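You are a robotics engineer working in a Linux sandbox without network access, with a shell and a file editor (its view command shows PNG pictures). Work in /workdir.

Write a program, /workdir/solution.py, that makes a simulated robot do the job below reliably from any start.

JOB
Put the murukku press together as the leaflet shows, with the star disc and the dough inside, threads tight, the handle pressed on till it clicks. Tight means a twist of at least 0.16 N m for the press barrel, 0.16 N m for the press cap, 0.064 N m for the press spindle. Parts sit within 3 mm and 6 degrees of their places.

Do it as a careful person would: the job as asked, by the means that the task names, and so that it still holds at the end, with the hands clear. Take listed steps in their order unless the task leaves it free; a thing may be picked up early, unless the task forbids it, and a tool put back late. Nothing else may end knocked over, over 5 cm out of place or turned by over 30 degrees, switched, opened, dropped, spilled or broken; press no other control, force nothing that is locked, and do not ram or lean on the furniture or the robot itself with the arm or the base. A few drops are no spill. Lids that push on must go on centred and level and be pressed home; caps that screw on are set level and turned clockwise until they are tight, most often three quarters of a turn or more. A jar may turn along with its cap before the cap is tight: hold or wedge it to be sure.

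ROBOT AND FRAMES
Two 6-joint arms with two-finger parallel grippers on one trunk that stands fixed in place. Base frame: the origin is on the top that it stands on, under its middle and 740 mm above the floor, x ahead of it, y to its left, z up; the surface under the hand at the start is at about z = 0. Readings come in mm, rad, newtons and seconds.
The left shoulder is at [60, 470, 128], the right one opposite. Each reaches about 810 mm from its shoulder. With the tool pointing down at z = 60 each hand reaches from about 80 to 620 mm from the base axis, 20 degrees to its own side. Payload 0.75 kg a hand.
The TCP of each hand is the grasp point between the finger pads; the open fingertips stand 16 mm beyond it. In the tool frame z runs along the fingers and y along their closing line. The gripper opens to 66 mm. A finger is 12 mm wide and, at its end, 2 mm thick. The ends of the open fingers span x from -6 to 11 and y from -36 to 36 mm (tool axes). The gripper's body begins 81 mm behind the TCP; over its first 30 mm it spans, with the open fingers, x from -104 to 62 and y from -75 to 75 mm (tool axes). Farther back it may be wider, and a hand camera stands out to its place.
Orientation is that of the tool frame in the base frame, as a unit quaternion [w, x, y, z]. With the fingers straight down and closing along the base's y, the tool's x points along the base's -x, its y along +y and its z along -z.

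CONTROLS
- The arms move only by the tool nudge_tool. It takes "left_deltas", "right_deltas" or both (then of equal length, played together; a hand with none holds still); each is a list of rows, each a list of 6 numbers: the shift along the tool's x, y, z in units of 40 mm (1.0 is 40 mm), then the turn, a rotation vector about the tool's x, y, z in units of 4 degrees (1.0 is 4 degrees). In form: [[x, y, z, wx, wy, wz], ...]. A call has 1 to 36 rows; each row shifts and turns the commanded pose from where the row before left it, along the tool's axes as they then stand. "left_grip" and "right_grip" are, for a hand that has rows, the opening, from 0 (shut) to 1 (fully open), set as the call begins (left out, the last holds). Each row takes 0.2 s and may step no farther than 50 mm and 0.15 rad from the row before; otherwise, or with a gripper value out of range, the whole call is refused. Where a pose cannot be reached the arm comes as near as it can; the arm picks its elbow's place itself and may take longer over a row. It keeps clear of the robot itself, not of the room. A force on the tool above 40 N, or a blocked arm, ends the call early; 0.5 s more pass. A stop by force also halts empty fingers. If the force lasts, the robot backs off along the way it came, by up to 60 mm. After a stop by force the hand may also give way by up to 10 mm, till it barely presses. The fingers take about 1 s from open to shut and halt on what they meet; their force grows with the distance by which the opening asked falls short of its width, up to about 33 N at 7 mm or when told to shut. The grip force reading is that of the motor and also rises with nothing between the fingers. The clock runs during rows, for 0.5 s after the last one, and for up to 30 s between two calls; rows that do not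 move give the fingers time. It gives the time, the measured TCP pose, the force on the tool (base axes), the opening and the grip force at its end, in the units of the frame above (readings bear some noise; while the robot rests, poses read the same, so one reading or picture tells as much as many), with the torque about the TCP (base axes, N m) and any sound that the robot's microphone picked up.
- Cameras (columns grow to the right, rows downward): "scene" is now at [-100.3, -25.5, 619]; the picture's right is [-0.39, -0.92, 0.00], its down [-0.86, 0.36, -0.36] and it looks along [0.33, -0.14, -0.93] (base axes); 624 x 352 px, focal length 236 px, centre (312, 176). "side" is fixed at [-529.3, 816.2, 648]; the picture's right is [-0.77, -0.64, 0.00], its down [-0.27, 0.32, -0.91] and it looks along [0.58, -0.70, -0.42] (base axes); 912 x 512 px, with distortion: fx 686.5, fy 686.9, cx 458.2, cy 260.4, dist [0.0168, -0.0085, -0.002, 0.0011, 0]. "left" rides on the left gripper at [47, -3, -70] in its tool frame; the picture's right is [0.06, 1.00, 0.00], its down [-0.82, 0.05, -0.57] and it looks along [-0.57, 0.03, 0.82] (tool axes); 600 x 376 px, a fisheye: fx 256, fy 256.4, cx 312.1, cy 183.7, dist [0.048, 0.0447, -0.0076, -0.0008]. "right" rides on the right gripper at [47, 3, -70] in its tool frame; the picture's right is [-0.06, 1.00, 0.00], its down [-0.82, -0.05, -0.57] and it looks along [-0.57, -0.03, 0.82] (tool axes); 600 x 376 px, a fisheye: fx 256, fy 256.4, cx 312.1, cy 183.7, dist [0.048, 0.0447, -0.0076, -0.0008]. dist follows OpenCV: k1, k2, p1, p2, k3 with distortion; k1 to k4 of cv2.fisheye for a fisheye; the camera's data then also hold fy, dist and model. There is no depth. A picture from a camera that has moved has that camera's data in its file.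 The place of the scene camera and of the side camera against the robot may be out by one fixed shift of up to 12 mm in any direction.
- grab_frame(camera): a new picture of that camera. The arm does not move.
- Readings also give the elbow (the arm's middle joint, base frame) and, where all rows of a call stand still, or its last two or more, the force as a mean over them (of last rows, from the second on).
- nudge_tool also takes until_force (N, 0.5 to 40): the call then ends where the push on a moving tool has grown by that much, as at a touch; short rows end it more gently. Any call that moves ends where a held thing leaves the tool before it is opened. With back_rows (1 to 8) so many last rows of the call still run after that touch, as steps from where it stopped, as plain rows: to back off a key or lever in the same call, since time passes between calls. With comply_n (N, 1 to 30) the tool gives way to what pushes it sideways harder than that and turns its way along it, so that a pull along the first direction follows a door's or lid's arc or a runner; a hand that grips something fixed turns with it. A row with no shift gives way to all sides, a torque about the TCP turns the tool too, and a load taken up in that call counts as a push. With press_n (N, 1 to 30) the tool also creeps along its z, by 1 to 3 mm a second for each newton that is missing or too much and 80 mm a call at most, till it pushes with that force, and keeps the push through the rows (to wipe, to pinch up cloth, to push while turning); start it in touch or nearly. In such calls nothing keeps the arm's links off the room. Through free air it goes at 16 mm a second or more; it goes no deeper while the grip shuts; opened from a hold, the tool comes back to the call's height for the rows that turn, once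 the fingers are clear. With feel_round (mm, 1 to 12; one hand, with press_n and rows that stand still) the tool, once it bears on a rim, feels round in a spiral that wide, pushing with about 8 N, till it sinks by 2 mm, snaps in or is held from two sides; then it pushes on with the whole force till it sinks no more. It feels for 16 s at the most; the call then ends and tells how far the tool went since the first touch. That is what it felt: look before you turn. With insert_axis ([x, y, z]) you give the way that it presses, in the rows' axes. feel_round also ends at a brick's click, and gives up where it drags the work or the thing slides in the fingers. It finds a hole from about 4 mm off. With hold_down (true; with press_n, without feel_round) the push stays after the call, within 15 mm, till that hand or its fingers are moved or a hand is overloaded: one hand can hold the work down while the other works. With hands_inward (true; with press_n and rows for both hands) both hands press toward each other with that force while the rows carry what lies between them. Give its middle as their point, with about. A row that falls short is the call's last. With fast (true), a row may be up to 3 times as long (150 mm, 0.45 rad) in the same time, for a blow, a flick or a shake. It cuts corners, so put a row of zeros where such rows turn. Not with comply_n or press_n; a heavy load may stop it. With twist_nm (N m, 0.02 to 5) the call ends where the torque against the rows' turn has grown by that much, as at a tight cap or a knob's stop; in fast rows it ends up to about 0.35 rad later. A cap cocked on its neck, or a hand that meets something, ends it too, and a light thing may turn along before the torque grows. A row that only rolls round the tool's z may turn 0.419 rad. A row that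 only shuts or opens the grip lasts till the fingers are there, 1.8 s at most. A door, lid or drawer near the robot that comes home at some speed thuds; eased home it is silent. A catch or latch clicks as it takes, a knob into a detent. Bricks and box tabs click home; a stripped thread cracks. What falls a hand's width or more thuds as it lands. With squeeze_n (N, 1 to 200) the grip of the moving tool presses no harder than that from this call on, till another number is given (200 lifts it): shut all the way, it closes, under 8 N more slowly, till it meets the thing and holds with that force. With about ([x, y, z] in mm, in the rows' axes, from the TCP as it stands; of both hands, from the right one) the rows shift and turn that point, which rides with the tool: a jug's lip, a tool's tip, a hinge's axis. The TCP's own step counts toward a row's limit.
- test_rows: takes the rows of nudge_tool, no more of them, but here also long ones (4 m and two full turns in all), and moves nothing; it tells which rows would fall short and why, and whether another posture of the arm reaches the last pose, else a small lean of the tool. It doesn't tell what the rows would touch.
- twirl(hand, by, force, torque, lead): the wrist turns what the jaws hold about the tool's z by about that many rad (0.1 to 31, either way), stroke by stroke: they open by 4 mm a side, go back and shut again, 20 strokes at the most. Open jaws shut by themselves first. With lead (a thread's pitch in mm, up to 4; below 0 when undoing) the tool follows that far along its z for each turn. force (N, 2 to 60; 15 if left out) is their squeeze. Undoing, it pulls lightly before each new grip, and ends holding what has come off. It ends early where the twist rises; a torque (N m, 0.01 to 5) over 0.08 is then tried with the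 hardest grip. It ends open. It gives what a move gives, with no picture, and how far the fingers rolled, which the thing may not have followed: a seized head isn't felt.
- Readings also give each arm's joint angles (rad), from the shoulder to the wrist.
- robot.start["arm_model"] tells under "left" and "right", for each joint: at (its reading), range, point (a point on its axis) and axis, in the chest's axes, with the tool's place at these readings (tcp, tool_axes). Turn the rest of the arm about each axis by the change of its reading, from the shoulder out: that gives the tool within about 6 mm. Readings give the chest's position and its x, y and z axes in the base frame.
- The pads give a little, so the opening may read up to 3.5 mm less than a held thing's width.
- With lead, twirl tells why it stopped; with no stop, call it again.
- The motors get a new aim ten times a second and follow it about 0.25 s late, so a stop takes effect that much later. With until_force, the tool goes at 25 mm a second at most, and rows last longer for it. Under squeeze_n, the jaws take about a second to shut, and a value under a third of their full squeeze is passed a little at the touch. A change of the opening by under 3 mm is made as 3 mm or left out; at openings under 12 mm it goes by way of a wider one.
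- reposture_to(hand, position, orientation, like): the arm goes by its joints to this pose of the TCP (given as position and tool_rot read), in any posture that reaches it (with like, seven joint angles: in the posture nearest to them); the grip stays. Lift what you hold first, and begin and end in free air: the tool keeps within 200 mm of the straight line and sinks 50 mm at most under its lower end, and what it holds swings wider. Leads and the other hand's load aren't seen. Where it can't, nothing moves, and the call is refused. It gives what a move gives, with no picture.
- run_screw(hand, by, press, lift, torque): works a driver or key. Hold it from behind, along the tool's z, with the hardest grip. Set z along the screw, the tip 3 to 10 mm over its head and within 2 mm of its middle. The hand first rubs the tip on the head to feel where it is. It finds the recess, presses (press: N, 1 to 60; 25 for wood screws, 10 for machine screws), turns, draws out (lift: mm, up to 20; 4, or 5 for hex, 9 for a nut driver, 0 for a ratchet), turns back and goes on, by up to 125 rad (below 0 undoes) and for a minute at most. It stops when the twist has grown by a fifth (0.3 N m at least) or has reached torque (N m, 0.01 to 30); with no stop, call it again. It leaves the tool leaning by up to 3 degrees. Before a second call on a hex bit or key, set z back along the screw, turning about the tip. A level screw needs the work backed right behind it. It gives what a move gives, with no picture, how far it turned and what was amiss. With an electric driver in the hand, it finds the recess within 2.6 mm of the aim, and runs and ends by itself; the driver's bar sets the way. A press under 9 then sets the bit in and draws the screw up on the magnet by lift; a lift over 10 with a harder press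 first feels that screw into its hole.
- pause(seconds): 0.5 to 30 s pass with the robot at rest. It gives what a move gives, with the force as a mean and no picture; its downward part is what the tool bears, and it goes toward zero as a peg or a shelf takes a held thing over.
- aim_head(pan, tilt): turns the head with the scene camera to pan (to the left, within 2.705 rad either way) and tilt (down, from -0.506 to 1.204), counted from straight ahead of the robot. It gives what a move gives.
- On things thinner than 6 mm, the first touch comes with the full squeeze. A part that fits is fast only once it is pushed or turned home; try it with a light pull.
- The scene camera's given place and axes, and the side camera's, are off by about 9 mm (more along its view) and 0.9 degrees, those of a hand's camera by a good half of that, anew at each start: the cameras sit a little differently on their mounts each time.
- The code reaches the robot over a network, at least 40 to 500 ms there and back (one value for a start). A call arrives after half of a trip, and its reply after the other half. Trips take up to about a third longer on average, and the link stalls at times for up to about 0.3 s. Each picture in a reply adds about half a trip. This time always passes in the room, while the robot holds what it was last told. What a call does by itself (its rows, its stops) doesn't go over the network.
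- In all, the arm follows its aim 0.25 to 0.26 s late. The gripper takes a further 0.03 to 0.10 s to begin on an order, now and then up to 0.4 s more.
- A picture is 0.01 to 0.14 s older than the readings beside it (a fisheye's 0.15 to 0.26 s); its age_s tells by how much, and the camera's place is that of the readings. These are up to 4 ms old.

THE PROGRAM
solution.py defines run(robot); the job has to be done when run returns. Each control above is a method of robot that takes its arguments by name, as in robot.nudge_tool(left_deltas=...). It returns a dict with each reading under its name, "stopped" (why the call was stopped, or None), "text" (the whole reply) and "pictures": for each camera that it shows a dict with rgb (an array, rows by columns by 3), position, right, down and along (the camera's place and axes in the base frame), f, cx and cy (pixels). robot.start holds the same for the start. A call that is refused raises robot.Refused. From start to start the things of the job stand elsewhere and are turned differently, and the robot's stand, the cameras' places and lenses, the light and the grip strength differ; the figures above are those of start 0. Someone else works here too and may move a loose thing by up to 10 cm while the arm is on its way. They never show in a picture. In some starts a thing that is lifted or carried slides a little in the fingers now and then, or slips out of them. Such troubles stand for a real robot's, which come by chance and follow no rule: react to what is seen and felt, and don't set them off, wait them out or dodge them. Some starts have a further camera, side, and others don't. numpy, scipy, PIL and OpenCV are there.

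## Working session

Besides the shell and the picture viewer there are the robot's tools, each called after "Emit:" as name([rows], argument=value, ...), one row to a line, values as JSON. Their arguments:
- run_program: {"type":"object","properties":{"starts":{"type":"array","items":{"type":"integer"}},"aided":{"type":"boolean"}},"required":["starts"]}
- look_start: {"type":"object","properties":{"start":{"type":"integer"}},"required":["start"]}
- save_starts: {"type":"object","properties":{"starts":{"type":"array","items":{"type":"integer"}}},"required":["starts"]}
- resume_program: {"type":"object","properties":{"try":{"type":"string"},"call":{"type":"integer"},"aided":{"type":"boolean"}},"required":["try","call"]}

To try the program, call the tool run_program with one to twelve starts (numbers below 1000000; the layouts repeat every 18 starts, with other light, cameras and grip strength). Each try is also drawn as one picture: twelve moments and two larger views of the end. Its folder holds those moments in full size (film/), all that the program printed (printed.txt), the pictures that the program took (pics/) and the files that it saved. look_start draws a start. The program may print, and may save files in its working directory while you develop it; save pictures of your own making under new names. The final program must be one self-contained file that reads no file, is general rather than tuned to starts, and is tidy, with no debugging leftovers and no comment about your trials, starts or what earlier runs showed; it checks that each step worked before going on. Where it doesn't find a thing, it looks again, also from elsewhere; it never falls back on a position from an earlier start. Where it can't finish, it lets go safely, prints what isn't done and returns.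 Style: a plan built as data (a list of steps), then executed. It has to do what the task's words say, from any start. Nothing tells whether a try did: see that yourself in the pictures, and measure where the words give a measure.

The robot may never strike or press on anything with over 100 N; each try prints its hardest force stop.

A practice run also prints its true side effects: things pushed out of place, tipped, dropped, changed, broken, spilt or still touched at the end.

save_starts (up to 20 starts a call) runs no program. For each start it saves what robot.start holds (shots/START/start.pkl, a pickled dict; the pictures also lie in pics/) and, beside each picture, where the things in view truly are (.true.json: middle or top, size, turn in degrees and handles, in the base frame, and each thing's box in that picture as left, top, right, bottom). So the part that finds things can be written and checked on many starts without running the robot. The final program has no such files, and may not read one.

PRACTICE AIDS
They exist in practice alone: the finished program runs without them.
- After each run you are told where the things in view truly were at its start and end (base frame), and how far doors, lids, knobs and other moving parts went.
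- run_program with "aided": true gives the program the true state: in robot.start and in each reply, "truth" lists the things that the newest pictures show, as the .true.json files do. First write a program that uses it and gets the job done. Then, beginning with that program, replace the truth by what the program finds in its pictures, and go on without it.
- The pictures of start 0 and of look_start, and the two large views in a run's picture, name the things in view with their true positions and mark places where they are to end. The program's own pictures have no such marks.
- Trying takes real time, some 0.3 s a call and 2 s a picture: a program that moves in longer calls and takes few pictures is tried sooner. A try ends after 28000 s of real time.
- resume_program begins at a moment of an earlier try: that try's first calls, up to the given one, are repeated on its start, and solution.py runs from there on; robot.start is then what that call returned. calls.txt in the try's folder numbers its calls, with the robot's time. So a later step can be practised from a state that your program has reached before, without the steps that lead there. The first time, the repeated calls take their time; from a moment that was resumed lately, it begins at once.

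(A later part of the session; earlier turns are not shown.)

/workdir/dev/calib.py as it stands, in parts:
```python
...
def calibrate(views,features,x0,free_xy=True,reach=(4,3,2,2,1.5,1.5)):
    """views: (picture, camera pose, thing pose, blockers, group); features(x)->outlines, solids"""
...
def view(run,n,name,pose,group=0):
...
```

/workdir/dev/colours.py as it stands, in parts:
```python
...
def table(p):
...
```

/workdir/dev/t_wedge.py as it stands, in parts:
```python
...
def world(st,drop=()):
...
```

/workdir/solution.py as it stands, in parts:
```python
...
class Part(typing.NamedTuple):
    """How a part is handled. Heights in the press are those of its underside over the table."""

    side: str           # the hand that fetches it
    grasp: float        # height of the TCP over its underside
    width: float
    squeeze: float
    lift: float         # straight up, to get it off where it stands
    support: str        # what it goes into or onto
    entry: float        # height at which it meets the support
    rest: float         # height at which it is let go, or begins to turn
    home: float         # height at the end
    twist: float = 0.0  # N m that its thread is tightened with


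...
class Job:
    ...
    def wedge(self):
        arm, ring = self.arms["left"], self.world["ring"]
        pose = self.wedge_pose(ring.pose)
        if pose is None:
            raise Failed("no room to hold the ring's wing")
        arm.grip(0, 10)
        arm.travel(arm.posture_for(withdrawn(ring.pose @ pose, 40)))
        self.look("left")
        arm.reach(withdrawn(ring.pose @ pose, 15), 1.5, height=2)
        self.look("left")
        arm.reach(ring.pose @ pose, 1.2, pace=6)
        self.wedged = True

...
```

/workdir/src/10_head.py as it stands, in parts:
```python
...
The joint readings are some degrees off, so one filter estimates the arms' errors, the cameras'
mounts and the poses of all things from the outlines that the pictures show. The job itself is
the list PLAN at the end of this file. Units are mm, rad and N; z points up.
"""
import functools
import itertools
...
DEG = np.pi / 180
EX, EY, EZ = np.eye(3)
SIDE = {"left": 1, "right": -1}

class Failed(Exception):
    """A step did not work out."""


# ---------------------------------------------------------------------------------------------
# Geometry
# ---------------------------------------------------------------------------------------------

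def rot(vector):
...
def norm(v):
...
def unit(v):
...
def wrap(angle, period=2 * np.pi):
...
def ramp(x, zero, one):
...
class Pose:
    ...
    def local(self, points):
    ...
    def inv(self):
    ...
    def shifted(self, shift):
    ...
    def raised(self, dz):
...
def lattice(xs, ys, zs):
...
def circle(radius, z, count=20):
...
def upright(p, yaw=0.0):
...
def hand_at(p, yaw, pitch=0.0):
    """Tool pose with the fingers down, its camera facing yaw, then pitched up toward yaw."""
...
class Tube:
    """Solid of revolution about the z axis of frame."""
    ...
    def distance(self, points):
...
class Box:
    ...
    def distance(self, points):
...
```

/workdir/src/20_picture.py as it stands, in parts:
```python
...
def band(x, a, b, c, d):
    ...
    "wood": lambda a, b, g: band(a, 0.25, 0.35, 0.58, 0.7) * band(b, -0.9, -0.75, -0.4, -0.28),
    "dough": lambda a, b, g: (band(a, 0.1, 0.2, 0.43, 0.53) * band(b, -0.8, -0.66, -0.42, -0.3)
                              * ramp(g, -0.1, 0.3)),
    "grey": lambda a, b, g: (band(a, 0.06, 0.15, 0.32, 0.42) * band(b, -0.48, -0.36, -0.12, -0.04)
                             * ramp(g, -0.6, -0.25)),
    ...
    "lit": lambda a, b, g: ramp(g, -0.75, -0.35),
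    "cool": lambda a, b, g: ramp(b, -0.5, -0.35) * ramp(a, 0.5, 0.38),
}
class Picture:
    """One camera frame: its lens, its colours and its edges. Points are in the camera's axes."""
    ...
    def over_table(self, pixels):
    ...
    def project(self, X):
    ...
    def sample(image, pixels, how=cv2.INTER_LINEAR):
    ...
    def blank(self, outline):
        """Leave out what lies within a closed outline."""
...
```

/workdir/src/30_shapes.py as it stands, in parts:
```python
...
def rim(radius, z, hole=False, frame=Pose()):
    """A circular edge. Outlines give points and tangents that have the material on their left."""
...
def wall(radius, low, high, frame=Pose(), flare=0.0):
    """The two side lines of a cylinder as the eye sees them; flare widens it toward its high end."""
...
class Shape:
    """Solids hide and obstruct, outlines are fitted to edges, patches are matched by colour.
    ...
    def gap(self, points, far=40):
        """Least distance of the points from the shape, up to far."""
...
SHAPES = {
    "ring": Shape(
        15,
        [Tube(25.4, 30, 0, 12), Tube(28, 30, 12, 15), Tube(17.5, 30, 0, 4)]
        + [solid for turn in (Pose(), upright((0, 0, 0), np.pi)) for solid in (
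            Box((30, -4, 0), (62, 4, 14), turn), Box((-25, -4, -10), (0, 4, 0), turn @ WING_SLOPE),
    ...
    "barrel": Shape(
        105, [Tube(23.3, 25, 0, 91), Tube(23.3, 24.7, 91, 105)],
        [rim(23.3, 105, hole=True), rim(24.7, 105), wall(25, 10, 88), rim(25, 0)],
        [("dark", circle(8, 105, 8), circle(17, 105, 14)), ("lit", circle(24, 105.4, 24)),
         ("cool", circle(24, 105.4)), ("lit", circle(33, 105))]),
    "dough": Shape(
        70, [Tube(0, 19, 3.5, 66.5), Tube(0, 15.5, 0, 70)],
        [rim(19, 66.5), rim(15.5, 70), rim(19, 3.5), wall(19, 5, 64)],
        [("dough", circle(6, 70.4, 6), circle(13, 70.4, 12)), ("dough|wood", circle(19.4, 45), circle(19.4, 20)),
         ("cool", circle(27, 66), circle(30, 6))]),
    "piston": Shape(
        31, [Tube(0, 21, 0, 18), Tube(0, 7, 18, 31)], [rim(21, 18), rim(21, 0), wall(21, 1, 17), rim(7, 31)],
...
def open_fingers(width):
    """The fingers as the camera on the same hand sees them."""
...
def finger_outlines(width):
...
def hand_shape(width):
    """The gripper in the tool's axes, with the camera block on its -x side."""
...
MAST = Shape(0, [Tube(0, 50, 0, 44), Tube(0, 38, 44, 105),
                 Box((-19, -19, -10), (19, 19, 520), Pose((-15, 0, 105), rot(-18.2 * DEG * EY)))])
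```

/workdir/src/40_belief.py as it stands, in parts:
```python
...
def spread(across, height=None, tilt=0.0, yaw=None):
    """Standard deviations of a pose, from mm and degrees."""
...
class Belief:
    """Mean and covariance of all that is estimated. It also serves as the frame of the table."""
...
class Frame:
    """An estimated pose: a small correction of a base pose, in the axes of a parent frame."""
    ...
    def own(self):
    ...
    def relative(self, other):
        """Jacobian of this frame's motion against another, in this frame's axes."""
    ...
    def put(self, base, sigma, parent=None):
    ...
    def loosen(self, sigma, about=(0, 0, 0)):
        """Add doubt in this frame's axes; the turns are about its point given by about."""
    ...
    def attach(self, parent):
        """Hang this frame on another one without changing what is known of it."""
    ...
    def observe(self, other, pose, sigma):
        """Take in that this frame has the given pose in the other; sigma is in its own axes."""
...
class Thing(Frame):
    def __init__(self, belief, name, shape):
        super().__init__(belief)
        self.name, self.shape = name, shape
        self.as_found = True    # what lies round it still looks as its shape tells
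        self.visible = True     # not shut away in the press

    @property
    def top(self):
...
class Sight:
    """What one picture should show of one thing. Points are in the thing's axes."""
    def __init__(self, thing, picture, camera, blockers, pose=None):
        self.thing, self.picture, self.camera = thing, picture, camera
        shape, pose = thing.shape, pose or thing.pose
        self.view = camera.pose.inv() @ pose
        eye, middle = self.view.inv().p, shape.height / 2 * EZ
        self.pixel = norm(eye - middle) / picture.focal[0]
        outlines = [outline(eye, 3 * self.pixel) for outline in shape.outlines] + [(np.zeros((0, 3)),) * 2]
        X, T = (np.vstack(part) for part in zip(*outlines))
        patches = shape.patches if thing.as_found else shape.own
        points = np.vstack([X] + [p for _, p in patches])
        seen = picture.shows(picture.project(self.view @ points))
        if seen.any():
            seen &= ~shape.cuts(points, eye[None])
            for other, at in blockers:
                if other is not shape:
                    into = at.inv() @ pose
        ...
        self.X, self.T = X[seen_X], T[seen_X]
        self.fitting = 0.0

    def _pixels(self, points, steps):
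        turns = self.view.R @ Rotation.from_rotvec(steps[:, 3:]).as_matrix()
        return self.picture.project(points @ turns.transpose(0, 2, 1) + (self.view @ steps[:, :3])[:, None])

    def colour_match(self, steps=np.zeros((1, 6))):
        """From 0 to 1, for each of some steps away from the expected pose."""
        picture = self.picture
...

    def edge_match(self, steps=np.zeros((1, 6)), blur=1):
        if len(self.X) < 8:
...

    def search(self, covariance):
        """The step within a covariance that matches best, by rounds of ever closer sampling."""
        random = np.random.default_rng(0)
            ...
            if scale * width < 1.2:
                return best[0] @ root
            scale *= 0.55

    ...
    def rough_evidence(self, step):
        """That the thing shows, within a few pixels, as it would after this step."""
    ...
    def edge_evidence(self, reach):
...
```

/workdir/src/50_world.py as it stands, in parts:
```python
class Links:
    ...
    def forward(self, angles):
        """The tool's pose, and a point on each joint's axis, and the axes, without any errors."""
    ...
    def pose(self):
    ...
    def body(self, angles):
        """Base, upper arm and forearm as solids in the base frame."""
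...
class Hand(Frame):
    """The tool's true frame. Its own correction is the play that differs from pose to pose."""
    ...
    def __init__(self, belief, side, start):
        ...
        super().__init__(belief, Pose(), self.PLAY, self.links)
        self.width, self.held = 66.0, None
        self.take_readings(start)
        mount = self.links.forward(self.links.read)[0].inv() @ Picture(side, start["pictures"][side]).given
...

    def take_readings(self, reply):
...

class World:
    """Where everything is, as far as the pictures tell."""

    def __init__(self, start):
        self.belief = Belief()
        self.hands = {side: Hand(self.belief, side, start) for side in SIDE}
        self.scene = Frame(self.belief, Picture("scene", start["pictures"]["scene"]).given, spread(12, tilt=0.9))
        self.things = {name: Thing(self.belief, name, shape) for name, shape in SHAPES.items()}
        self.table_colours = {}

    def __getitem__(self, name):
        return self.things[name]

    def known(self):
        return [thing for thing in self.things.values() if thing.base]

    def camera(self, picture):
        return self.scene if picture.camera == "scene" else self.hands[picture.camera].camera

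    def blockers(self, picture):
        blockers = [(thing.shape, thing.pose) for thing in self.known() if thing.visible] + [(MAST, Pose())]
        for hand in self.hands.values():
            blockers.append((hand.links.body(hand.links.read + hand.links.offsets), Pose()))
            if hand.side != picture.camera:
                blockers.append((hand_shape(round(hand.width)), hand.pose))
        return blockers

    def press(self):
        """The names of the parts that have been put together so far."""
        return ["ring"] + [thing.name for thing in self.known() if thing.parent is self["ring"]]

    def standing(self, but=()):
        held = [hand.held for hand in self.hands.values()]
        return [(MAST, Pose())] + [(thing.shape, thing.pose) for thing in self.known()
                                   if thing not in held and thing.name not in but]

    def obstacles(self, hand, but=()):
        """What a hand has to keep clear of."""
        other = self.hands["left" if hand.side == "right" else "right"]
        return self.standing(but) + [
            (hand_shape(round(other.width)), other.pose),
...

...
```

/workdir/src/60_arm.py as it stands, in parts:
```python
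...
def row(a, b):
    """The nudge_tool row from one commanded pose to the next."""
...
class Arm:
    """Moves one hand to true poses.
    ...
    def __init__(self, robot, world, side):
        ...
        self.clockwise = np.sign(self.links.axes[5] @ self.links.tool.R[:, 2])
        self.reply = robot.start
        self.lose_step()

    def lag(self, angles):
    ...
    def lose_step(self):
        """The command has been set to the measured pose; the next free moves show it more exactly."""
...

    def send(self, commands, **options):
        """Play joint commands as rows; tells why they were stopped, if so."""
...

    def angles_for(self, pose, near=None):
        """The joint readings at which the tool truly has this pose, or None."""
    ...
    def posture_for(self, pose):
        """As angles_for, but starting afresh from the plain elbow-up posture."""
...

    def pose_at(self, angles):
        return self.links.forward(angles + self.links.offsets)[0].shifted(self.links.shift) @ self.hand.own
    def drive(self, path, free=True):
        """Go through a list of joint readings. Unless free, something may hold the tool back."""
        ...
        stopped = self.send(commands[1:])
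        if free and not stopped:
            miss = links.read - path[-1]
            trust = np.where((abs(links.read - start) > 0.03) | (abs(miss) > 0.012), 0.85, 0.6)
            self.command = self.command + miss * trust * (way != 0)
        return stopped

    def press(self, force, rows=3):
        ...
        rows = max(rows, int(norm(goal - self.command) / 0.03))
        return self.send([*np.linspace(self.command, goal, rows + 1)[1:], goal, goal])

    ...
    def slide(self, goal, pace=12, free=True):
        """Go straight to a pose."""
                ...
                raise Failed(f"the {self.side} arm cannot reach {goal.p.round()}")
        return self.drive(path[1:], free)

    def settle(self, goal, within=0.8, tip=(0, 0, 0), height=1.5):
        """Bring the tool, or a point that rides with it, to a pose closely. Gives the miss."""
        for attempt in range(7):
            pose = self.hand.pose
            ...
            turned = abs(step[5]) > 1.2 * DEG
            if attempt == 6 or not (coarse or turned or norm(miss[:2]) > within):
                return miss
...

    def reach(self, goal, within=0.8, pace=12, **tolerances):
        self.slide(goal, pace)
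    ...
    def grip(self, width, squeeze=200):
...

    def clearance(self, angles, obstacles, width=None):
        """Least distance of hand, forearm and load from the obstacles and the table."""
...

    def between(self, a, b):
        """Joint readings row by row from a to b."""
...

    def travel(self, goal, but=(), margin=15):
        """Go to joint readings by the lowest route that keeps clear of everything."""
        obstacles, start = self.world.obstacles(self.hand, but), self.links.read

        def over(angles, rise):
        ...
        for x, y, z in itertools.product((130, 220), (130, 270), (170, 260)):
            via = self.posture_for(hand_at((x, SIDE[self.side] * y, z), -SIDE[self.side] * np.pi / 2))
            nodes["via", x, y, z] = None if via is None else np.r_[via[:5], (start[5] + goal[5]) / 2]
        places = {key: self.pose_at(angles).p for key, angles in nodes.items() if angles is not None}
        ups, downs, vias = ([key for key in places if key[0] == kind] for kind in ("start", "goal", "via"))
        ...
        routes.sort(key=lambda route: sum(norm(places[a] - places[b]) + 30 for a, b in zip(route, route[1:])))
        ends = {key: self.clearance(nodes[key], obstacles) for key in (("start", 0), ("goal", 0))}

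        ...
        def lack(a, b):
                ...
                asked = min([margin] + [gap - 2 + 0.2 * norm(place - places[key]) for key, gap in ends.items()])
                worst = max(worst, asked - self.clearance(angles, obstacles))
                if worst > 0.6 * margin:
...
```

```bash
cd /workdir && cat > dev/c_barrel.py <<'E'
exec(open('/workdir/dev/calib.py').read())
at=lambda z:(lambda W:upright((*W['ring'].pose.p[:2],z)))
V=[view('015_start1',n,'barrel',at(z),g) for n,z,g in ((93,11,0),(98,11,1),(109,9.3,2),(121,7.6,3),(138,7,4),(170,7,5),(188,7,6),(232,7,7))]
def F(x):
    ri,ro,zi,zo,rw=x
    return [rim(ri,zi,hole=True),rim(ro,zo),wall(rw,12,88)],[Tube(ri,25,0,91),Tube(ri,ro,91,min(zi,zo))]
print(calibrate(V,F,np.array([23.3,24.7,105,105,25.])))
E
python3 dev/c_barrel.py
```

```text
(array([ 23.2,  24.3, 105.2, 105.4,  25.1]), array([ 0.7,  0.7,  0. ,  1.3,  0.4,  1. ,  0.6,  1.2, -0.2, -0.4,  0.6, -0.3, -0.1,  0.5,  1. , -0.8]), array([0. , 0.1, 0.1, 0.2, 0.1]))
```

View /workdir/v/a.png

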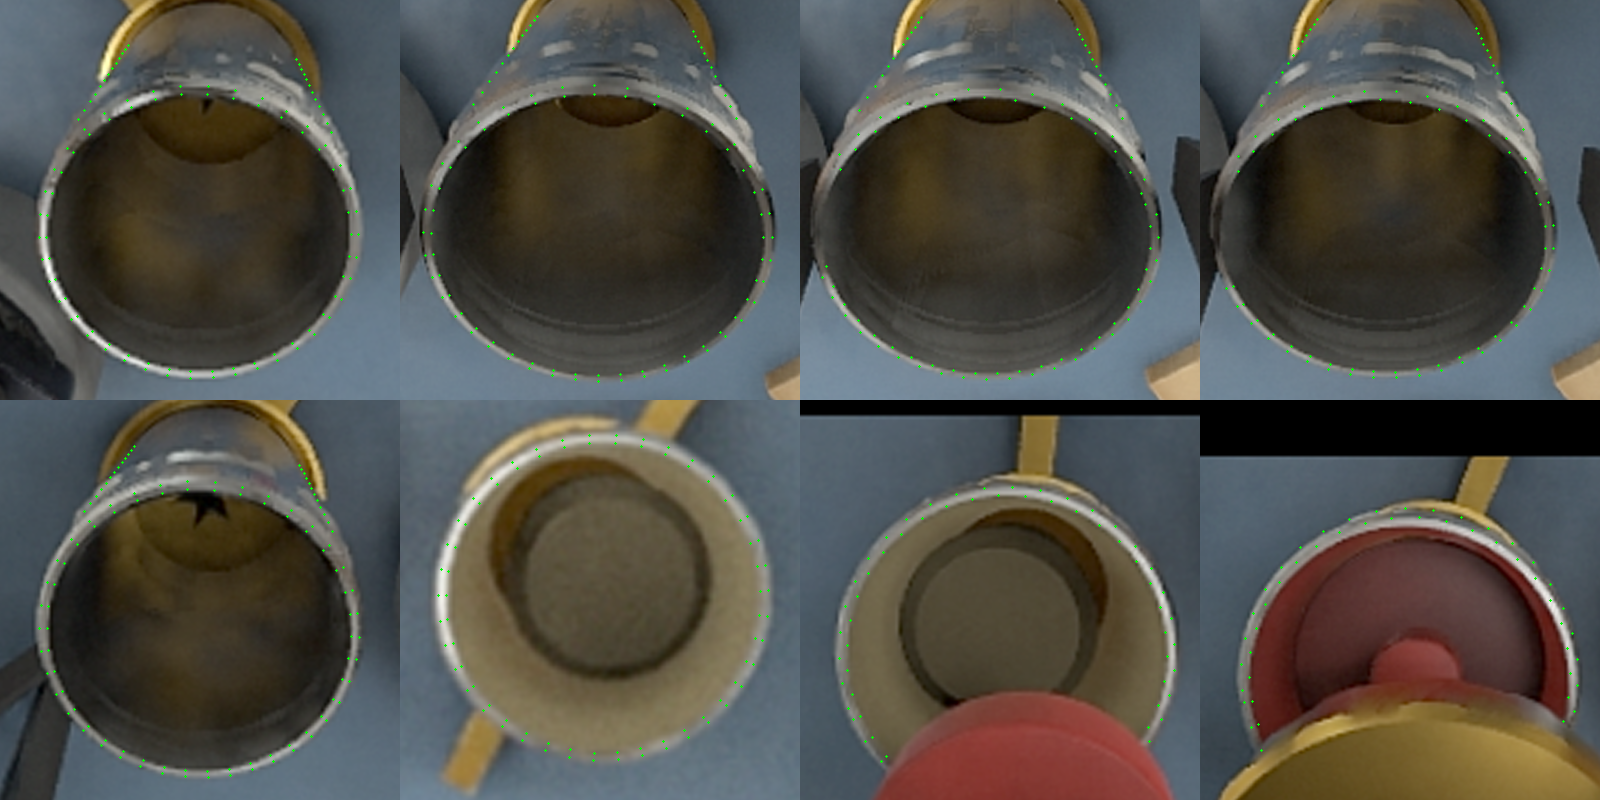

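```bash
cd /workdir && sed -i 's/\[rim(23.3, 105, hole=True), rim(24.7, 105), wall(25, 10, 88), rim(25, 0)\]/[rim(23.2, 105.2, hole=True), rim(24.3, 105.3), wall(25.1, 10, 88), rim(25, 0)]/; s/Tube(23.3, 25, 0, 91), Tube(23.3, 24.7, 91, 105)/Tube(23.2, 25, 0, 91), Tube(23.2, 24.3, 91, 105)/' src/30_shapes.py && cat > dev/c_dough.py <<'E'
exec(open('/workdir/dev/calib.py').read())
V=[view('015_start1',n,'dough',lambda W:upright((*W['dough'].pose.p[:2],5)),0) for n in (144,146,149,48)]
V+=[view('015_start1',n,'dough',lambda W:upright((*(W['ring'].pose.p[:2]+(3,0)),7)),1) for n in (170,188)]
def F(x):
    r0,z0,r1,z1,rw=x
    return [rim(r0,z0),rim(r1,z1),wall(rw,5,62)],[Tube(0,r0,3.5,z0),Tube(0,r1,0,z1)]
print(calibrate(V,F,np.array([19,66.5,15.5,70,19.])))
for p,cam,pose,bl,g in V:
    u=p.project(cam.local(pose@circle(9,70.4,12))); print(p.sample(p.colour,u).mean(0)*10)
E
python3 dev/c_dough.py; cp v/a.png v/b.png; python3 sheet.py 015_start1 153 155 162 165 -c 2 -s 0.6
```

```text
(array([18.6, 65.8, 14.9, 70.4, 18.8]), array([ 0.1,  0.1, -0.1, -0.4]), array([0. , 0.1, 0. , 0.1, 0. ]))
[ 3.4 -5.4  4.8]
[ 3.4 -5.4  4.1]
[ 3.4 -5.4  4. ]
[ 3.4 -5.2  5.5]
[ 3.4 -5.4 -6.7]
[ 3.6 -5.5 -4.7]
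```

View /workdir/v/b.png

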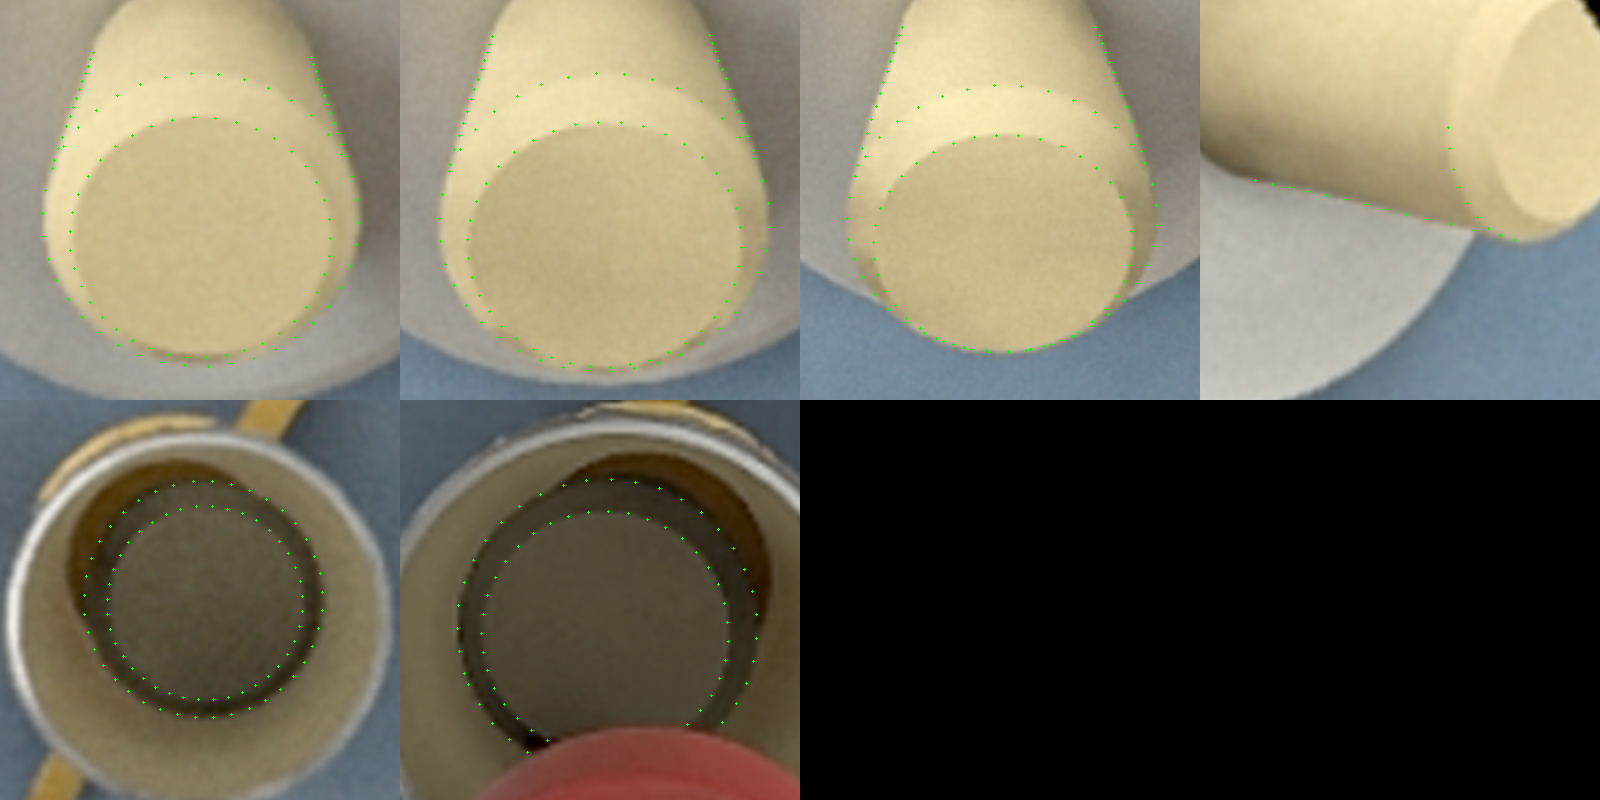

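View /workdir/v/a.png

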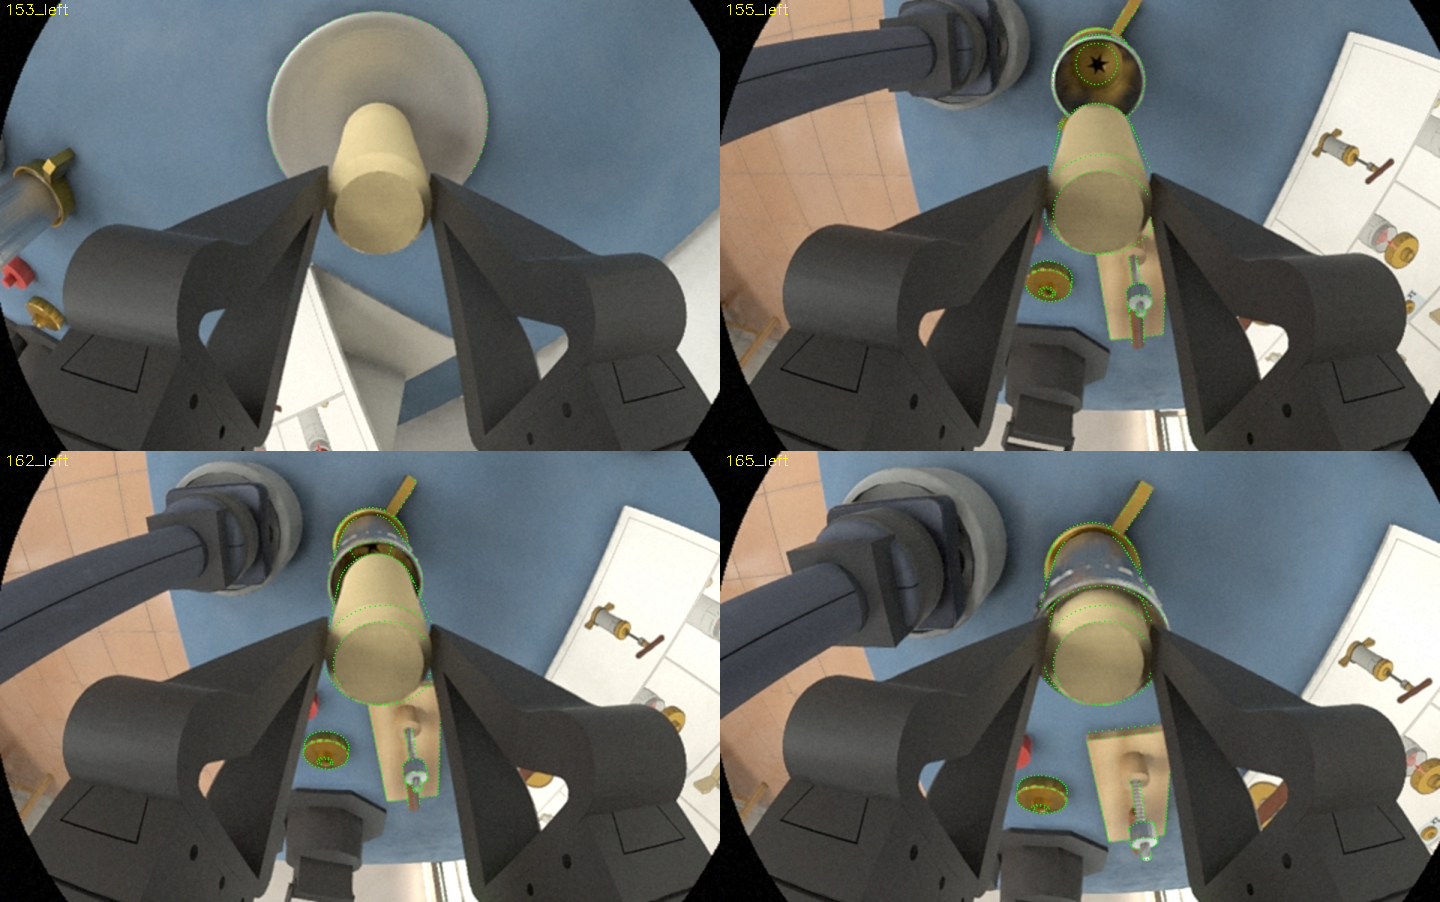

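```bash
cd /workdir && python3 - <<'E'
import re
s=open('src/30_shapes.py').read()
a=s.index('    "dough": Shape('); b=s.index('    "piston": Shape(')
s=s[:a]+'''    "dough": Shape(
        70, [Tube(0, 18.7, 4, 66), Tube(0, 14.9, 0, 70)],
        [rim(18.7, 66), rim(14.9, 70.3), rim(18.7, 4), wall(18.8, 5, 64)],
        [("dough", circle(6, 70.4, 6), circle(12, 70.4, 12)), ("dough|wood", circle(19.1, 45), circle(19.1, 20)),
         ("bright", circle(9, 72, 10)), ("cool", circle(27, 66), circle(30, 6))]),
'''+s[b:]
open('src/30_shapes.py','w').write(s)
s=open('src/20_picture.py').read()
a=s.index('    "dough": lambda'); b=s.index('    "grey": lambda')
s=s[:a]+'''    "dough": lambda a, b, g: band(a, 0.1, 0.2, 0.43, 0.53) * band(b, -0.8, -0.66, -0.42, -0.3),
'''+s[b:]
s=s.replace('''    "cool": lambda''','''    "bright": lambda a, b, g: ramp(g, -0.1, 0.3),
    "cool": lambda''')
open('src/20_picture.py','w').write(s)
E
grep -l "left the tool" runs/*/calls.log runs/*/printed.txt; grep -h -B6 -A3 "left the tool" runs/*/calls.log | cut -c1-330 | head -40; echo; grep -h -o -E "(stopped in row|out of reach|heard).*" runs/*/calls.log | sed 's/[0-9]\+/N/g' | cut -c1-260 | sort | uniq -c | sort -rn | head -20
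```

```text
runs/004_start0/calls.log
runs/004_start0/printed.txt
79 nudge_tool {'left_deltas': 2} t=115.7 position=[184.8, 141.7, 97.2] force=[1.2, -2.4, -0.3] torque=[0.01, 0.07, 0.0] width=49.0 gripper_force=33.5 
>>> width 49.0 33.5
80 nudge_tool {'left_deltas': 5} t=117.3 position=[185.1, 142.1, 111.8] force=[-0.6, -0.4, -4.0] torque=[-0.05, 0.03, -0.02] width=49.0 gripper_force=33.2 
81 grab_frame {'camera': 'left'} t=None  
   LOOK looks/081_left d=[ 0.   0.1 -0.2][-0.  0.  0.] barr:0.40[-0.1,2.3,0.6] spinH:0.97 discH:0.94 hand:0.72[,0.7,-1.4,-0.2] MISS []
>>> held True [ 0.2  0.4 97.3] tilt 0.38121839251590905 barrel@81[179.0, 142.0, 67.0] yaw-104.0 tilt1 z[14.0, 120.0]
82 nudge_tool {'left_deltas': 17} t=120.3 position=[182.0, 52.6, 131.2] force=[0.1, -1.1, 1.1] torque=[0.01, 0.02, 0.01] width=0.0 gripper_force=18.9 stopped in row 7 (left hand): the held thing left the tool; the commanded pose is now the measured one
83 grab_frame {'camera': 'left'} t=None  
   LOOK looks/083_left d=[-0.3  0.   0.3][-0.1 -0.1 -0.1] spin:0.79[,1.,-0.8,-0.9] spinH:0.95 MISS ['barrel', 'handle']
>>> over ['spindle', 'spindle holder'] [ 0.2  0.4 97.3]

     43 out of reach, approached as far as the arm can: row N (row N: joint N at its end (N is at the shoulder); short by N.N mm and N.N rad)
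      6 stopped in row N (right hand): the torque grew by the amount asked; the commanded pose is now the measured one
      6 out of reach, approached as far as the arm can: row N (row N: the arm would meet the robot's body; short by N.N mm and N.N rad)
      1 stopped in row N (left hand): the held thing left the tool; the commanded pose is now the measured one
      1 heard: snap
```

```bash
cd /workdir && grep -h -E "gripper_force=[0-9.]+ .+" runs/*/calls.log | sed -E 's/.*gripper_force=[0-9.-]+ //; s/[0-9]+(\.[0-9]+)?/N/g' | cut -c1-300 | sort | uniq -c | sort -rn | head -20; cat runs/019_start1/calls.log | tail -22 | cut -c1-220; cat runs/020_start1/printed.txt | head -30 | cut -c1-400
```

```text
     26 right hand out of reach, approached as far as the arm can: row N (row N: joint N at its end (N is at the shoulder); short by N mm and N rad)
     17 left hand out of reach, approached as far as the arm can: row N (row N: joint N at its end (N is at the shoulder); short by N mm and N rad)
      6 stopped in row N (right hand): the torque grew by the amount asked; the commanded pose is now the measured one
      6 right hand out of reach, approached as far as the arm can: row N (row N: the arm would meet the robot's body; short by N mm and N rad)
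      1 stopped in row N (left hand): the held thing left the tool; the commanded pose is now the measured one
      1 heard: snap
   LOOK looks/462_right d=[-0.  -0.1  0.1][-0.  0.  0.] cap:0.64[4.,0.3,0.6] discH:1.00 MISS ['handle']
>>> 15 p=[108.8  -5.1 220.7] roll=0.50 F=[-0.8, 1.4, 17.5] Tz=-0.05 w=16.7 196.6990154671414 [ 3.5  0.1 23.9] hand@462 [103, -8] yaw-120 z197 t0 ring@462 [103, -9] yaw-125 z0 t0
463 nudge_tool {'right_deltas': 5} t=877.5 position=[104.0, -9.1, 213.1] force=[-2.1, -0.7, 18.9] torque=[-0.08, 0.14, -0.07] width=16.7 gripper_force=33.0 
464 grab_frame {'camera': 'right'} t=None  
   LOOK looks/464_right d=[-0.1 -0.1  0.1][-0.  0.  0.] cap:0.66[,4.,-0.7,0.6] discH:0.72 MISS ['handle']
>>> 20 p=[108.8  -4.5 213.5] roll=0.50 F=[-2.1, -0.7, 18.9] Tz=-0.07 w=16.7 189.55920384983912 [ 3.5  0.1 23.9] hand@464 [103, -8] yaw-120 z197 t0 ring@464 [103, -9] yaw-125 z0 t0
465 nudge_tool {'right_deltas': 5} t=879.4 position=[103.9, -8.9, 212.9] force=[-1.1, -4.7, 26.1] torque=[-0.1, 0.21, -0.04] width=16.7 gripper_force=33.1 
466 grab_frame {'camera': 'right'} t=None  
   LOOK looks/466_right d=[ 0.  -0.1  0.1][-0.  0.  0.] cap:0.63[,4.,-0.7,0.6] discH:0.69 MISS ['handle']
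>>> 25 p=[108.7  -4.5 213.5] roll=0.50 F=[-1.1, -4.7, 26.1] Tz=-0.04 w=16.7 189.51377625311716 [ 3.5  0.1 23.9] hand@466 [103, -8] yaw-120 z197 t0 ring@466 [103, -9] yaw-125 z0 t0
467 nudge_tool {'right_deltas': 5} t=881.3 position=[103.7, -8.7, 213.1] force=[-0.8, -4.5, 5.9] torque=[0.13, 0.09, -0.06] width=16.7 gripper_force=33.1 
468 nudge_tool {'right_deltas': 1, 'right_grip': 0.76, 'squeeze_n': 200} t=883.3 position=[104.6, -8.8, 214.5] force=[0.0, 1.6, 3.2] torque=[-0.02, 0.07, 0.01] width=49.6 gripper_force=0.1 
469 nudge_tool {'right_deltas': 2} t=884.3 position=[104.6, -8.6, 214.4] force=[-0.1, 1.4, 0.3] torque=[-0.01, 0.0, 0.02] width=49.6 gripper_force=0.0 
470 nudge_tool {'right_deltas': 10} t=886.9 position=[104.3, -10.6, 253.8] force=[0.3, -0.9, -0.2] torque=[0.05, -0.02, 0.01] width=49.6 gripper_force=0.0 
471 grab_frame {'camera': 'right'} t=None  
   LOOK looks/471_right d=[ 0.1  0.  -0.2][ 0.  0. -0.] cap:0.77[,4.1,-0.8,0.6] discH:1.00 MISS ['handle']
>>> hand@471 [103, -8] yaw-120 z197 t0 spin@471 [103, -8] yaw108 z109 t0 ring@471 [103, -8] yaw-125 z0 t0
472 nudge_tool {'left_deltas': 11} t=890.1 position=[179.6, 54.6, 61.5] force=[1.2, 0.1, -0.3] torque=[-0.05, -0.03, 0.0] width=0.0 gripper_force=2.4 
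473 nudge_tool {'left_deltas': 20} t=894.7 position=[147.2, 275.0, 231.2] force=[0.3, -0.5, -0.2] torque=[0.02, 0.03, -0.02] width=0.0 gripper_force=2.2 
474 nudge_tool {'right_deltas': 19} t=899.2 position=[146.1, -273.2, 227.5] force=[-0.2, 0.0, 1.0] torque=[0.0, 0.02, -0.05] width=49.6 gripper_force=0.2 
475 grab_frame {'camera': 'scene'} t=None  
   LOOK looks/475_scene d=[ 0.1 -1.2 -0.1][ 0.1  0.  -0. ] discH:1.00 spinH:1.00 hand:0.63[,4.9,1.8,-7.1] sauc:1.00 cap:0.72[,4.2,-0.1,0.6] ring:0.86[,3.7,-0.2,0.5] MISS []
```

```bash
cd /workdir && grep -n "robot's body" runs/*/calls.log | cut -c1-420; grep -l reposture runs/*/calls.log; cat runs/019_start1/solution.py | sed -n '/^def run/,$p' | head -50
```

```text
runs/016_start1/calls.log:46:281 nudge_tool {'right_deltas': 10} t=539.8 position=[109.0, -15.9, 127.9] force=[15.0, 0.4, 6.3] torque=[0.1, 0.18, -0.18] width=63.2 gripper_force=0.0 right hand out of reach, approached as far as the arm can: row 4 (row 4: the arm would meet the robot's body; short by 5.0 mm and 0.017 rad)
runs/016_start1/calls.log:47:282 nudge_tool {'right_deltas': 10} t=540.6 position=[109.0, -15.9, 127.9] force=[14.9, 0.8, 6.9] torque=[0.06, 0.2, -0.18] width=63.2 gripper_force=0.0 right hand out of reach, approached as far as the arm can: row 1 (row 1: the arm would meet the robot's body; short by 6.0 mm and 0.017 rad)
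runs/016_start1/calls.log:48:283 nudge_tool {'right_deltas': 10} t=541.4 position=[109.0, -15.9, 127.9] force=[14.4, 1.3, 6.7] torque=[0.04, 0.14, -0.2] width=63.2 gripper_force=0.1 right hand out of reach, approached as far as the arm can: row 1 (row 1: the arm would meet the robot's body; short by 5.0 mm and 0.017 rad)
runs/016_start1/calls.log:49:284 nudge_tool {'right_deltas': 10} t=542.2 position=[109.0, -15.9, 127.9] force=[15.0, 0.5, 6.4] torque=[0.08, 0.16, -0.2] width=63.2 gripper_force=0.0 right hand out of reach, approached as far as the arm can: row 1 (row 1: the arm would meet the robot's body; short by 5.0 mm and 0.017 rad)
runs/016_start1/calls.log:53:287 nudge_tool {'right_deltas': 3} t=545.4 position=[78.7, -15.4, 127.1] force=[6.8, 2.2, 6.5] torque=[-0.09, -0.03, 0.0] width=0.0 gripper_force=23.8 right hand out of reach, approached as far as the arm can: row 1 (row 1: the arm would meet the robot's body; short by 10.0 mm and 0.017 rad)
runs/016_start1/calls.log:54:288 nudge_tool {'right_deltas': 34, 'twist_nm': 0.12} t=548.6 position=[79.3, -16.4, 126.7] force=[7.5, 1.0, 5.9] torque=[0.01, -0.05, 0.01] width=0.0 gripper_force=23.7 right hand out of reach, approached as far as the arm can: row 7 (row 7: the arm would meet the robot's body; short by 0.0 mm and 0.07 rad)
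runs/004_start0/calls.log
runs/004_start1/calls.log
runs/005_start0/calls.log
runs/006_start0/calls.log
runs/007_start0/calls.log
runs/007_start1/calls.log
runs/008_start0/calls.log
runs/008_start1/calls.log
runs/010_start0/calls.log
runs/012_start0/calls.log
runs/013_start0/calls.log
def run(robot):
    global REC
    REC=robot=Recorder(robot)
    try:
        job=load('/workdir/runs/018_start1/state_398.pkl',robot); W=job.world; L,R=job.arms['left'],job.arms['right']; REC.n=398
        job.fetch('handle')
        goal=job.bring('handle'); say(st(R))
        checkpoint(job,'handle over')
        for h in (207,202,197):
            R.slide(goal(h),4,free=False); job.look('right'); z=W['handle'].pose.p[2]; say(h,st(R),z,ty('handle','ring'))
            if z>h+4: break
        for f in (5,10,15,20,25):
            R.press(f); job.look('right'); say(f,st(R),W['handle'].pose.p[2],W['handle'].own.p,ty('handle','ring'))
            if 'click' in R.reply['text']: break
        R.press(0); R.grip(50); R.hand.held=None; W['handle'].attach(W['ring']); R.slide(R.hand.pose.raised(40)); job.look('right'); say(ty('handle','spindle','ring'))
        job.unwedge(); job.park(L); job.park(R); job.look('scene')
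    finally:
        _pk.dump(REC.calls,open('calls.pkl','wb'))
```

```bash
cd /workdir && cp -r src src_v1 && python3 - <<'E'
s=open('src/10_head.py').read()
s=s.replace('''class Failed(Exception):
    """A step did not work out."""
''','''class Failed(Exception):
    """A step did not work out."""


class Dropped(Failed):
    """What a hand held has left its fingers."""
''')
open('src/10_head.py','w').write(s)

s=open('src/40_belief.py').read()
s=s.replace('''        self.visible = True     # not shut away in the press
''','''        self.enclosed = False   # shut away in the press
        self.missed = False     # the last picture of its place did not show it
''')
s=s.replace('''    def search(self, covariance):
        """The step within a covariance that matches best, by rounds of ever closer sampling."""''','''    def search(self, covariance):
        """The step within a covariance that matches best, by ever closer sampling, and its match."""''')
s=s.replace('''                return best[0] @ root
''','''                step = best[:1] @ root
                return step[0], (self.colour_match(step) + self.edge_match(step))[0]
''')
s=s.replace('''    def colour_match(self, steps=np.zeros((1, 6))):''','''    def colour_match(self, steps):''').replace('''    def edge_match(self, steps=np.zeros((1, 6)), blur=1):''','''    def edge_match(self, steps, blur=1):''')
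s=s.replace('''        self.fitting = 0.0

''','''        self.fitting = 0.0

    @property
    def telling(self):
        return self.coverage > 0.25 and len(self.X) >= 10

''')
open('src/40_belief.py','w').write(s)

s=open('src/50_world.py').read()
a=s.index('class World:')
s=s[:a]+'''class World:
    """Where everything is, as far as the pictures tell."""

    MATCH, FITTING, DISCOVERY = 0.8, 0.35, 1.15
    STANDS_ON = {"disc": ("disc holder", 26), "handle": ("spindle holder", 12), "spindle": ("spindle holder", 12),
                 "dough": (None, 5)}

    def __init__(self, start):
        self.belief = Belief()
        self.hands = {side: Hand(self.belief, side, start) for side in SIDE}
        self.scene = Frame(self.belief, Picture("scene", start["pictures"]["scene"]).given, spread(12, tilt=0.9))
        self.things = {name: Thing(self.belief, name, shape) for name, shape in SHAPES.items()}
        self.table_colours = {}

    def __getitem__(self, name):
        return self.things[name]

    def known(self):
        return [thing for thing in self.things.values() if thing.base]

    def camera(self, picture):
        return self.scene if picture.camera == "scene" else self.hands[picture.camera].camera

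    def blockers(self, picture, but=()):
        blockers = [(thing.shape, thing.pose) for thing in self.known() if thing not in but] + [(MAST, Pose())]
        for hand in self.hands.values():
            blockers.append((hand.links.body(hand.links.read + hand.links.offsets), Pose()))
            if hand.side != picture.camera:
                blockers.append((hand_shape(round(hand.width)), hand.pose))
        return blockers

    def group(self, thing):
        """A thing and all that has been put into it."""
        return [thing] + [other for other in self.known() if other.parent is thing]

    def standing(self, but=()):
        but = [*but, *(hand.held for hand in self.hands.values())]
        return [(MAST, Pose())] + [(thing.shape, thing.pose) for thing in self.known() if thing not in but]

    def obstacles(self, hand, but=()):
        """What a hand has to keep clear of."""
        other = self.hands["left" if hand.side == "right" else "right"]
        load = [(other.held.shape, other.held.pose)] if other.held and other.held not in but else []
        return self.standing(but) + load + [
            (hand_shape(round(other.width)), other.pose),
            (other.links.body(other.links.read + other.links.offsets), Pose()),
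            (Shape(0, hand.links.body(hand.links.read).solids[:2]), Pose())]

    def develop(self, camera, data):
        """Make a Picture; a hand's own fingers first tell how its camera sits, then are left out."""
        picture = Picture(camera, data, self.table_colours.get(camera))
        self.table_colours[camera] = picture.table_colour
        hand = self.hands.get(camera)
        if hand:
            if not hand.camera_checked and hand.width > 64 and not hand.held:
                hand.fingers.shape = open_fingers(hand.width)
                hand.camera_checked = bool(self.fit(picture, [hand.fingers], []))
            for outline in finger_outlines(hand.width + 2 * bool(hand.held)):
                picture.blank(hand.camera.own.local(outline))
        return picture

    def update(self, picture):
        """Take in a picture, and follow up what has slid or been moved. Gives the things that it confirms."""
        hand = self.hands.get(picture.camera)
        if hand and hand.held:
            self.allow_for_slide(picture, hand.held)
        things = [thing for thing in self.known() if thing.shape.outlines and not thing.enclosed]
        seen = self.fit(picture, things, self.blockers(picture))
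        moved = []
        for thing in things[::-1]:
            group = self.group(thing)
            if (thing.parent is self.belief and any(member.missed for member in group)
                    and not any(member in seen for member in group) and self.seek_again(thing, picture)):
                moved += [member for member in group if not member.enclosed]
        return seen + (self.fit(picture, moved, self.blockers(picture)) if moved else [])

    def allow_for_slide(self, picture, thing):
        """Loosen a held thing if it shows clearly better a little off its place in the fingers."""
        belief, camera = self.belief, self.camera(picture)
        sight = Sight(thing, picture, camera, self.blockers(picture))
        if sight.telling:
            J, tight = thing.relative(camera), belief.P.copy()
            thing.loosen(spread(2.5, 5, 3, 5 * bool(thing.shape.period)), about=thing.own.inv().p)
            near, far = (sight.search(J @ P @ J.T)[1] for P in (tight, belief.P))
            if far < near + 0.1:
                belief.P = tight

    def fit(self, picture, things, blockers):
        """Correct the belief by the outlines of some things. Gives those that fit."""
        belief, camera = self.belief, self.camera(picture)
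        prior = belief.x.copy(), belief.P.copy()
        sights = [Sight(thing, picture, camera, blockers) for thing in things]
        found = []
        for first in sorted(sights, key=lambda sight: -sight.coverage * len(sight.X)):
            thing = first.thing
            sight = Sight(thing, picture, camera, blockers) if first.telling else first
            if sight.telling:
                J = thing.relative(camera)
                step, match = sight.search(J @ belief.P @ J.T)
                if match > self.MATCH:
                    belief.update([sight.rough_evidence(step)])
                    found.append(thing)
                elif sight.coverage > 0.6:
                    thing.missed = True
        while True:
            sights = [Sight(thing, picture, camera, blockers) for thing in found]
            sights = [sight for sight in sights if len(sight.X) >= 10]
            for reach in (4, 3, 2, 2, 2):
                belief.update([sight.edge_evidence(reach) for sight in sights], prior)
            found = [sight.thing for sight in sights if sight.fitting > self.FITTING]
            if len(found) == len(sights):
                break
        for thing in found:
            thing.missed = False
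        return found

    def best_place(self, thing, picture, height, centre, reach):
        """Where round a centre a thing best matches the picture, upright at a height: match and pose."""
        shape, camera, group = thing.shape, self.camera(picture), self.group(thing)
        eye, blockers = camera.pose, self.blockers(picture, but=group)
        pitch = 6 if norm(shape.patches[0][1]).max() > 80 else 3
        spots = lattice(*[np.arange(c - reach, c + reach, pitch) for c in centre[:2]], [height])
        spots = spots[(norm(spots[:, :2] - centre[:2]) < reach) & picture.over_table(picture.project(eye.local(spots)))]
        for other, at in blockers if height == 0 else ():
            spots = spots[other.distance(at.local(spots + 3 * EZ)) > -1]
        candidates = []
        for yaw in np.arange(-90, 90, 7.5) * DEG if shape.period else [0.0]:
            left, merit = spots, np.zeros(len(spots))
            for material, points in shape.patches if thing.as_found else shape.own:
                points = points[::1 + len(points) // 9] @ rot(yaw * EZ).T
                pixels = picture.project(eye.local(left)[:, None] + points @ eye.R)
                merit = merit + np.log(0.1 + picture.sample(picture.material(material), pixels).mean(1))
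                keep = np.argsort(-merit)[:max(300, (merit > merit.max(initial=-9) - 0.9).sum())]
                left, merit = left[keep], merit[keep]
            candidates += [(m, upright(p, yaw)) for m, p in zip(merit[:150], left)]
        tried, best = [], (0.0, None)
        for _, pose in sorted(candidates, key=lambda candidate: -candidate[0]):
            if len(tried) < 6 and all(norm(pose.p - other) > 20 for other in tried):
                tried.append(pose.p)
                contents = [(member.shape, pose @ member.own) for member in group[1:]]
                sight = Sight(thing, picture, camera, blockers + contents, pose)
                if sight.coverage > 0.3:
                    step, match = sight.search(np.diag(spread(5, 1, 0.3, 6 * bool(shape.period)) ** 2))
                    if match > best[0]:
                        pose = pose @ Pose().moved(step)
                        best = match, upright((*pose.p[:2], height), pose.yaw)
        return best

    def discover(self, thing, picture, heights, centre=(180, 0), reach=480):
        """Seek a thing that stands upright at one of some heights. Tells if it was found."""
        match, pose = max((self.best_place(thing, picture, height, centre, reach) for height in heights),
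                          key=lambda place: place[0])
        if match < (self.DISCOVERY if thing.shape.outlines else 0.5):
            return False
        camera = self.camera(picture)
        thing.put(pose, spread(40, 0.3 if len(heights) == 1 else 4, 0.2, 10 * bool(thing.shape.period)))
        thing.observe(camera, camera.pose.inv() @ pose, spread(4, 50, 30, 3))
        for member in self.group(thing):
            member.missed = False
        return True

    def seek_again(self, thing, picture, reach=130):
        """Seek a thing round the place where it was last."""
        stand = self.STANDS_ON.get(thing.name, (None, 0))[1]
        if thing.name == "spindle" and picture.camera == "scene":
            return False
        return self.discover(thing, picture, {0, stand}, thing.pose.p, reach)

    def take_stock(self, picture):
        """Seek all things that have not been found yet."""
        for name in ("leaflet", "disc holder", "spindle holder", "ring", "cap", "piston", "barrel", "dough",
                     "saucer", "disc", "handle"):
            support, height = self.STANDS_ON.get(name, (None, 0))
            if self[name].base is None and (support is None or self[support].base):
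                near = dict(centre=self[support].pose.p, reach=110) if support else {}
                self.discover(self[name], picture, [height], **near)
        holder, handle, spindle = self["spindle holder"], self["handle"], self["spindle"]
        if spindle.base is None and handle.base:
            # The spindle is too thin to be found from afar; its socket lies opposite the handle.
            if holder.pose.local(handle.pose.p)[0] < 0:
                holder.base = holder.base @ upright((0, 0, 0), np.pi)
            spindle.put(Pose((-75, 0, 12)), spread(1.5, 0.5, 0.7, 0), holder)
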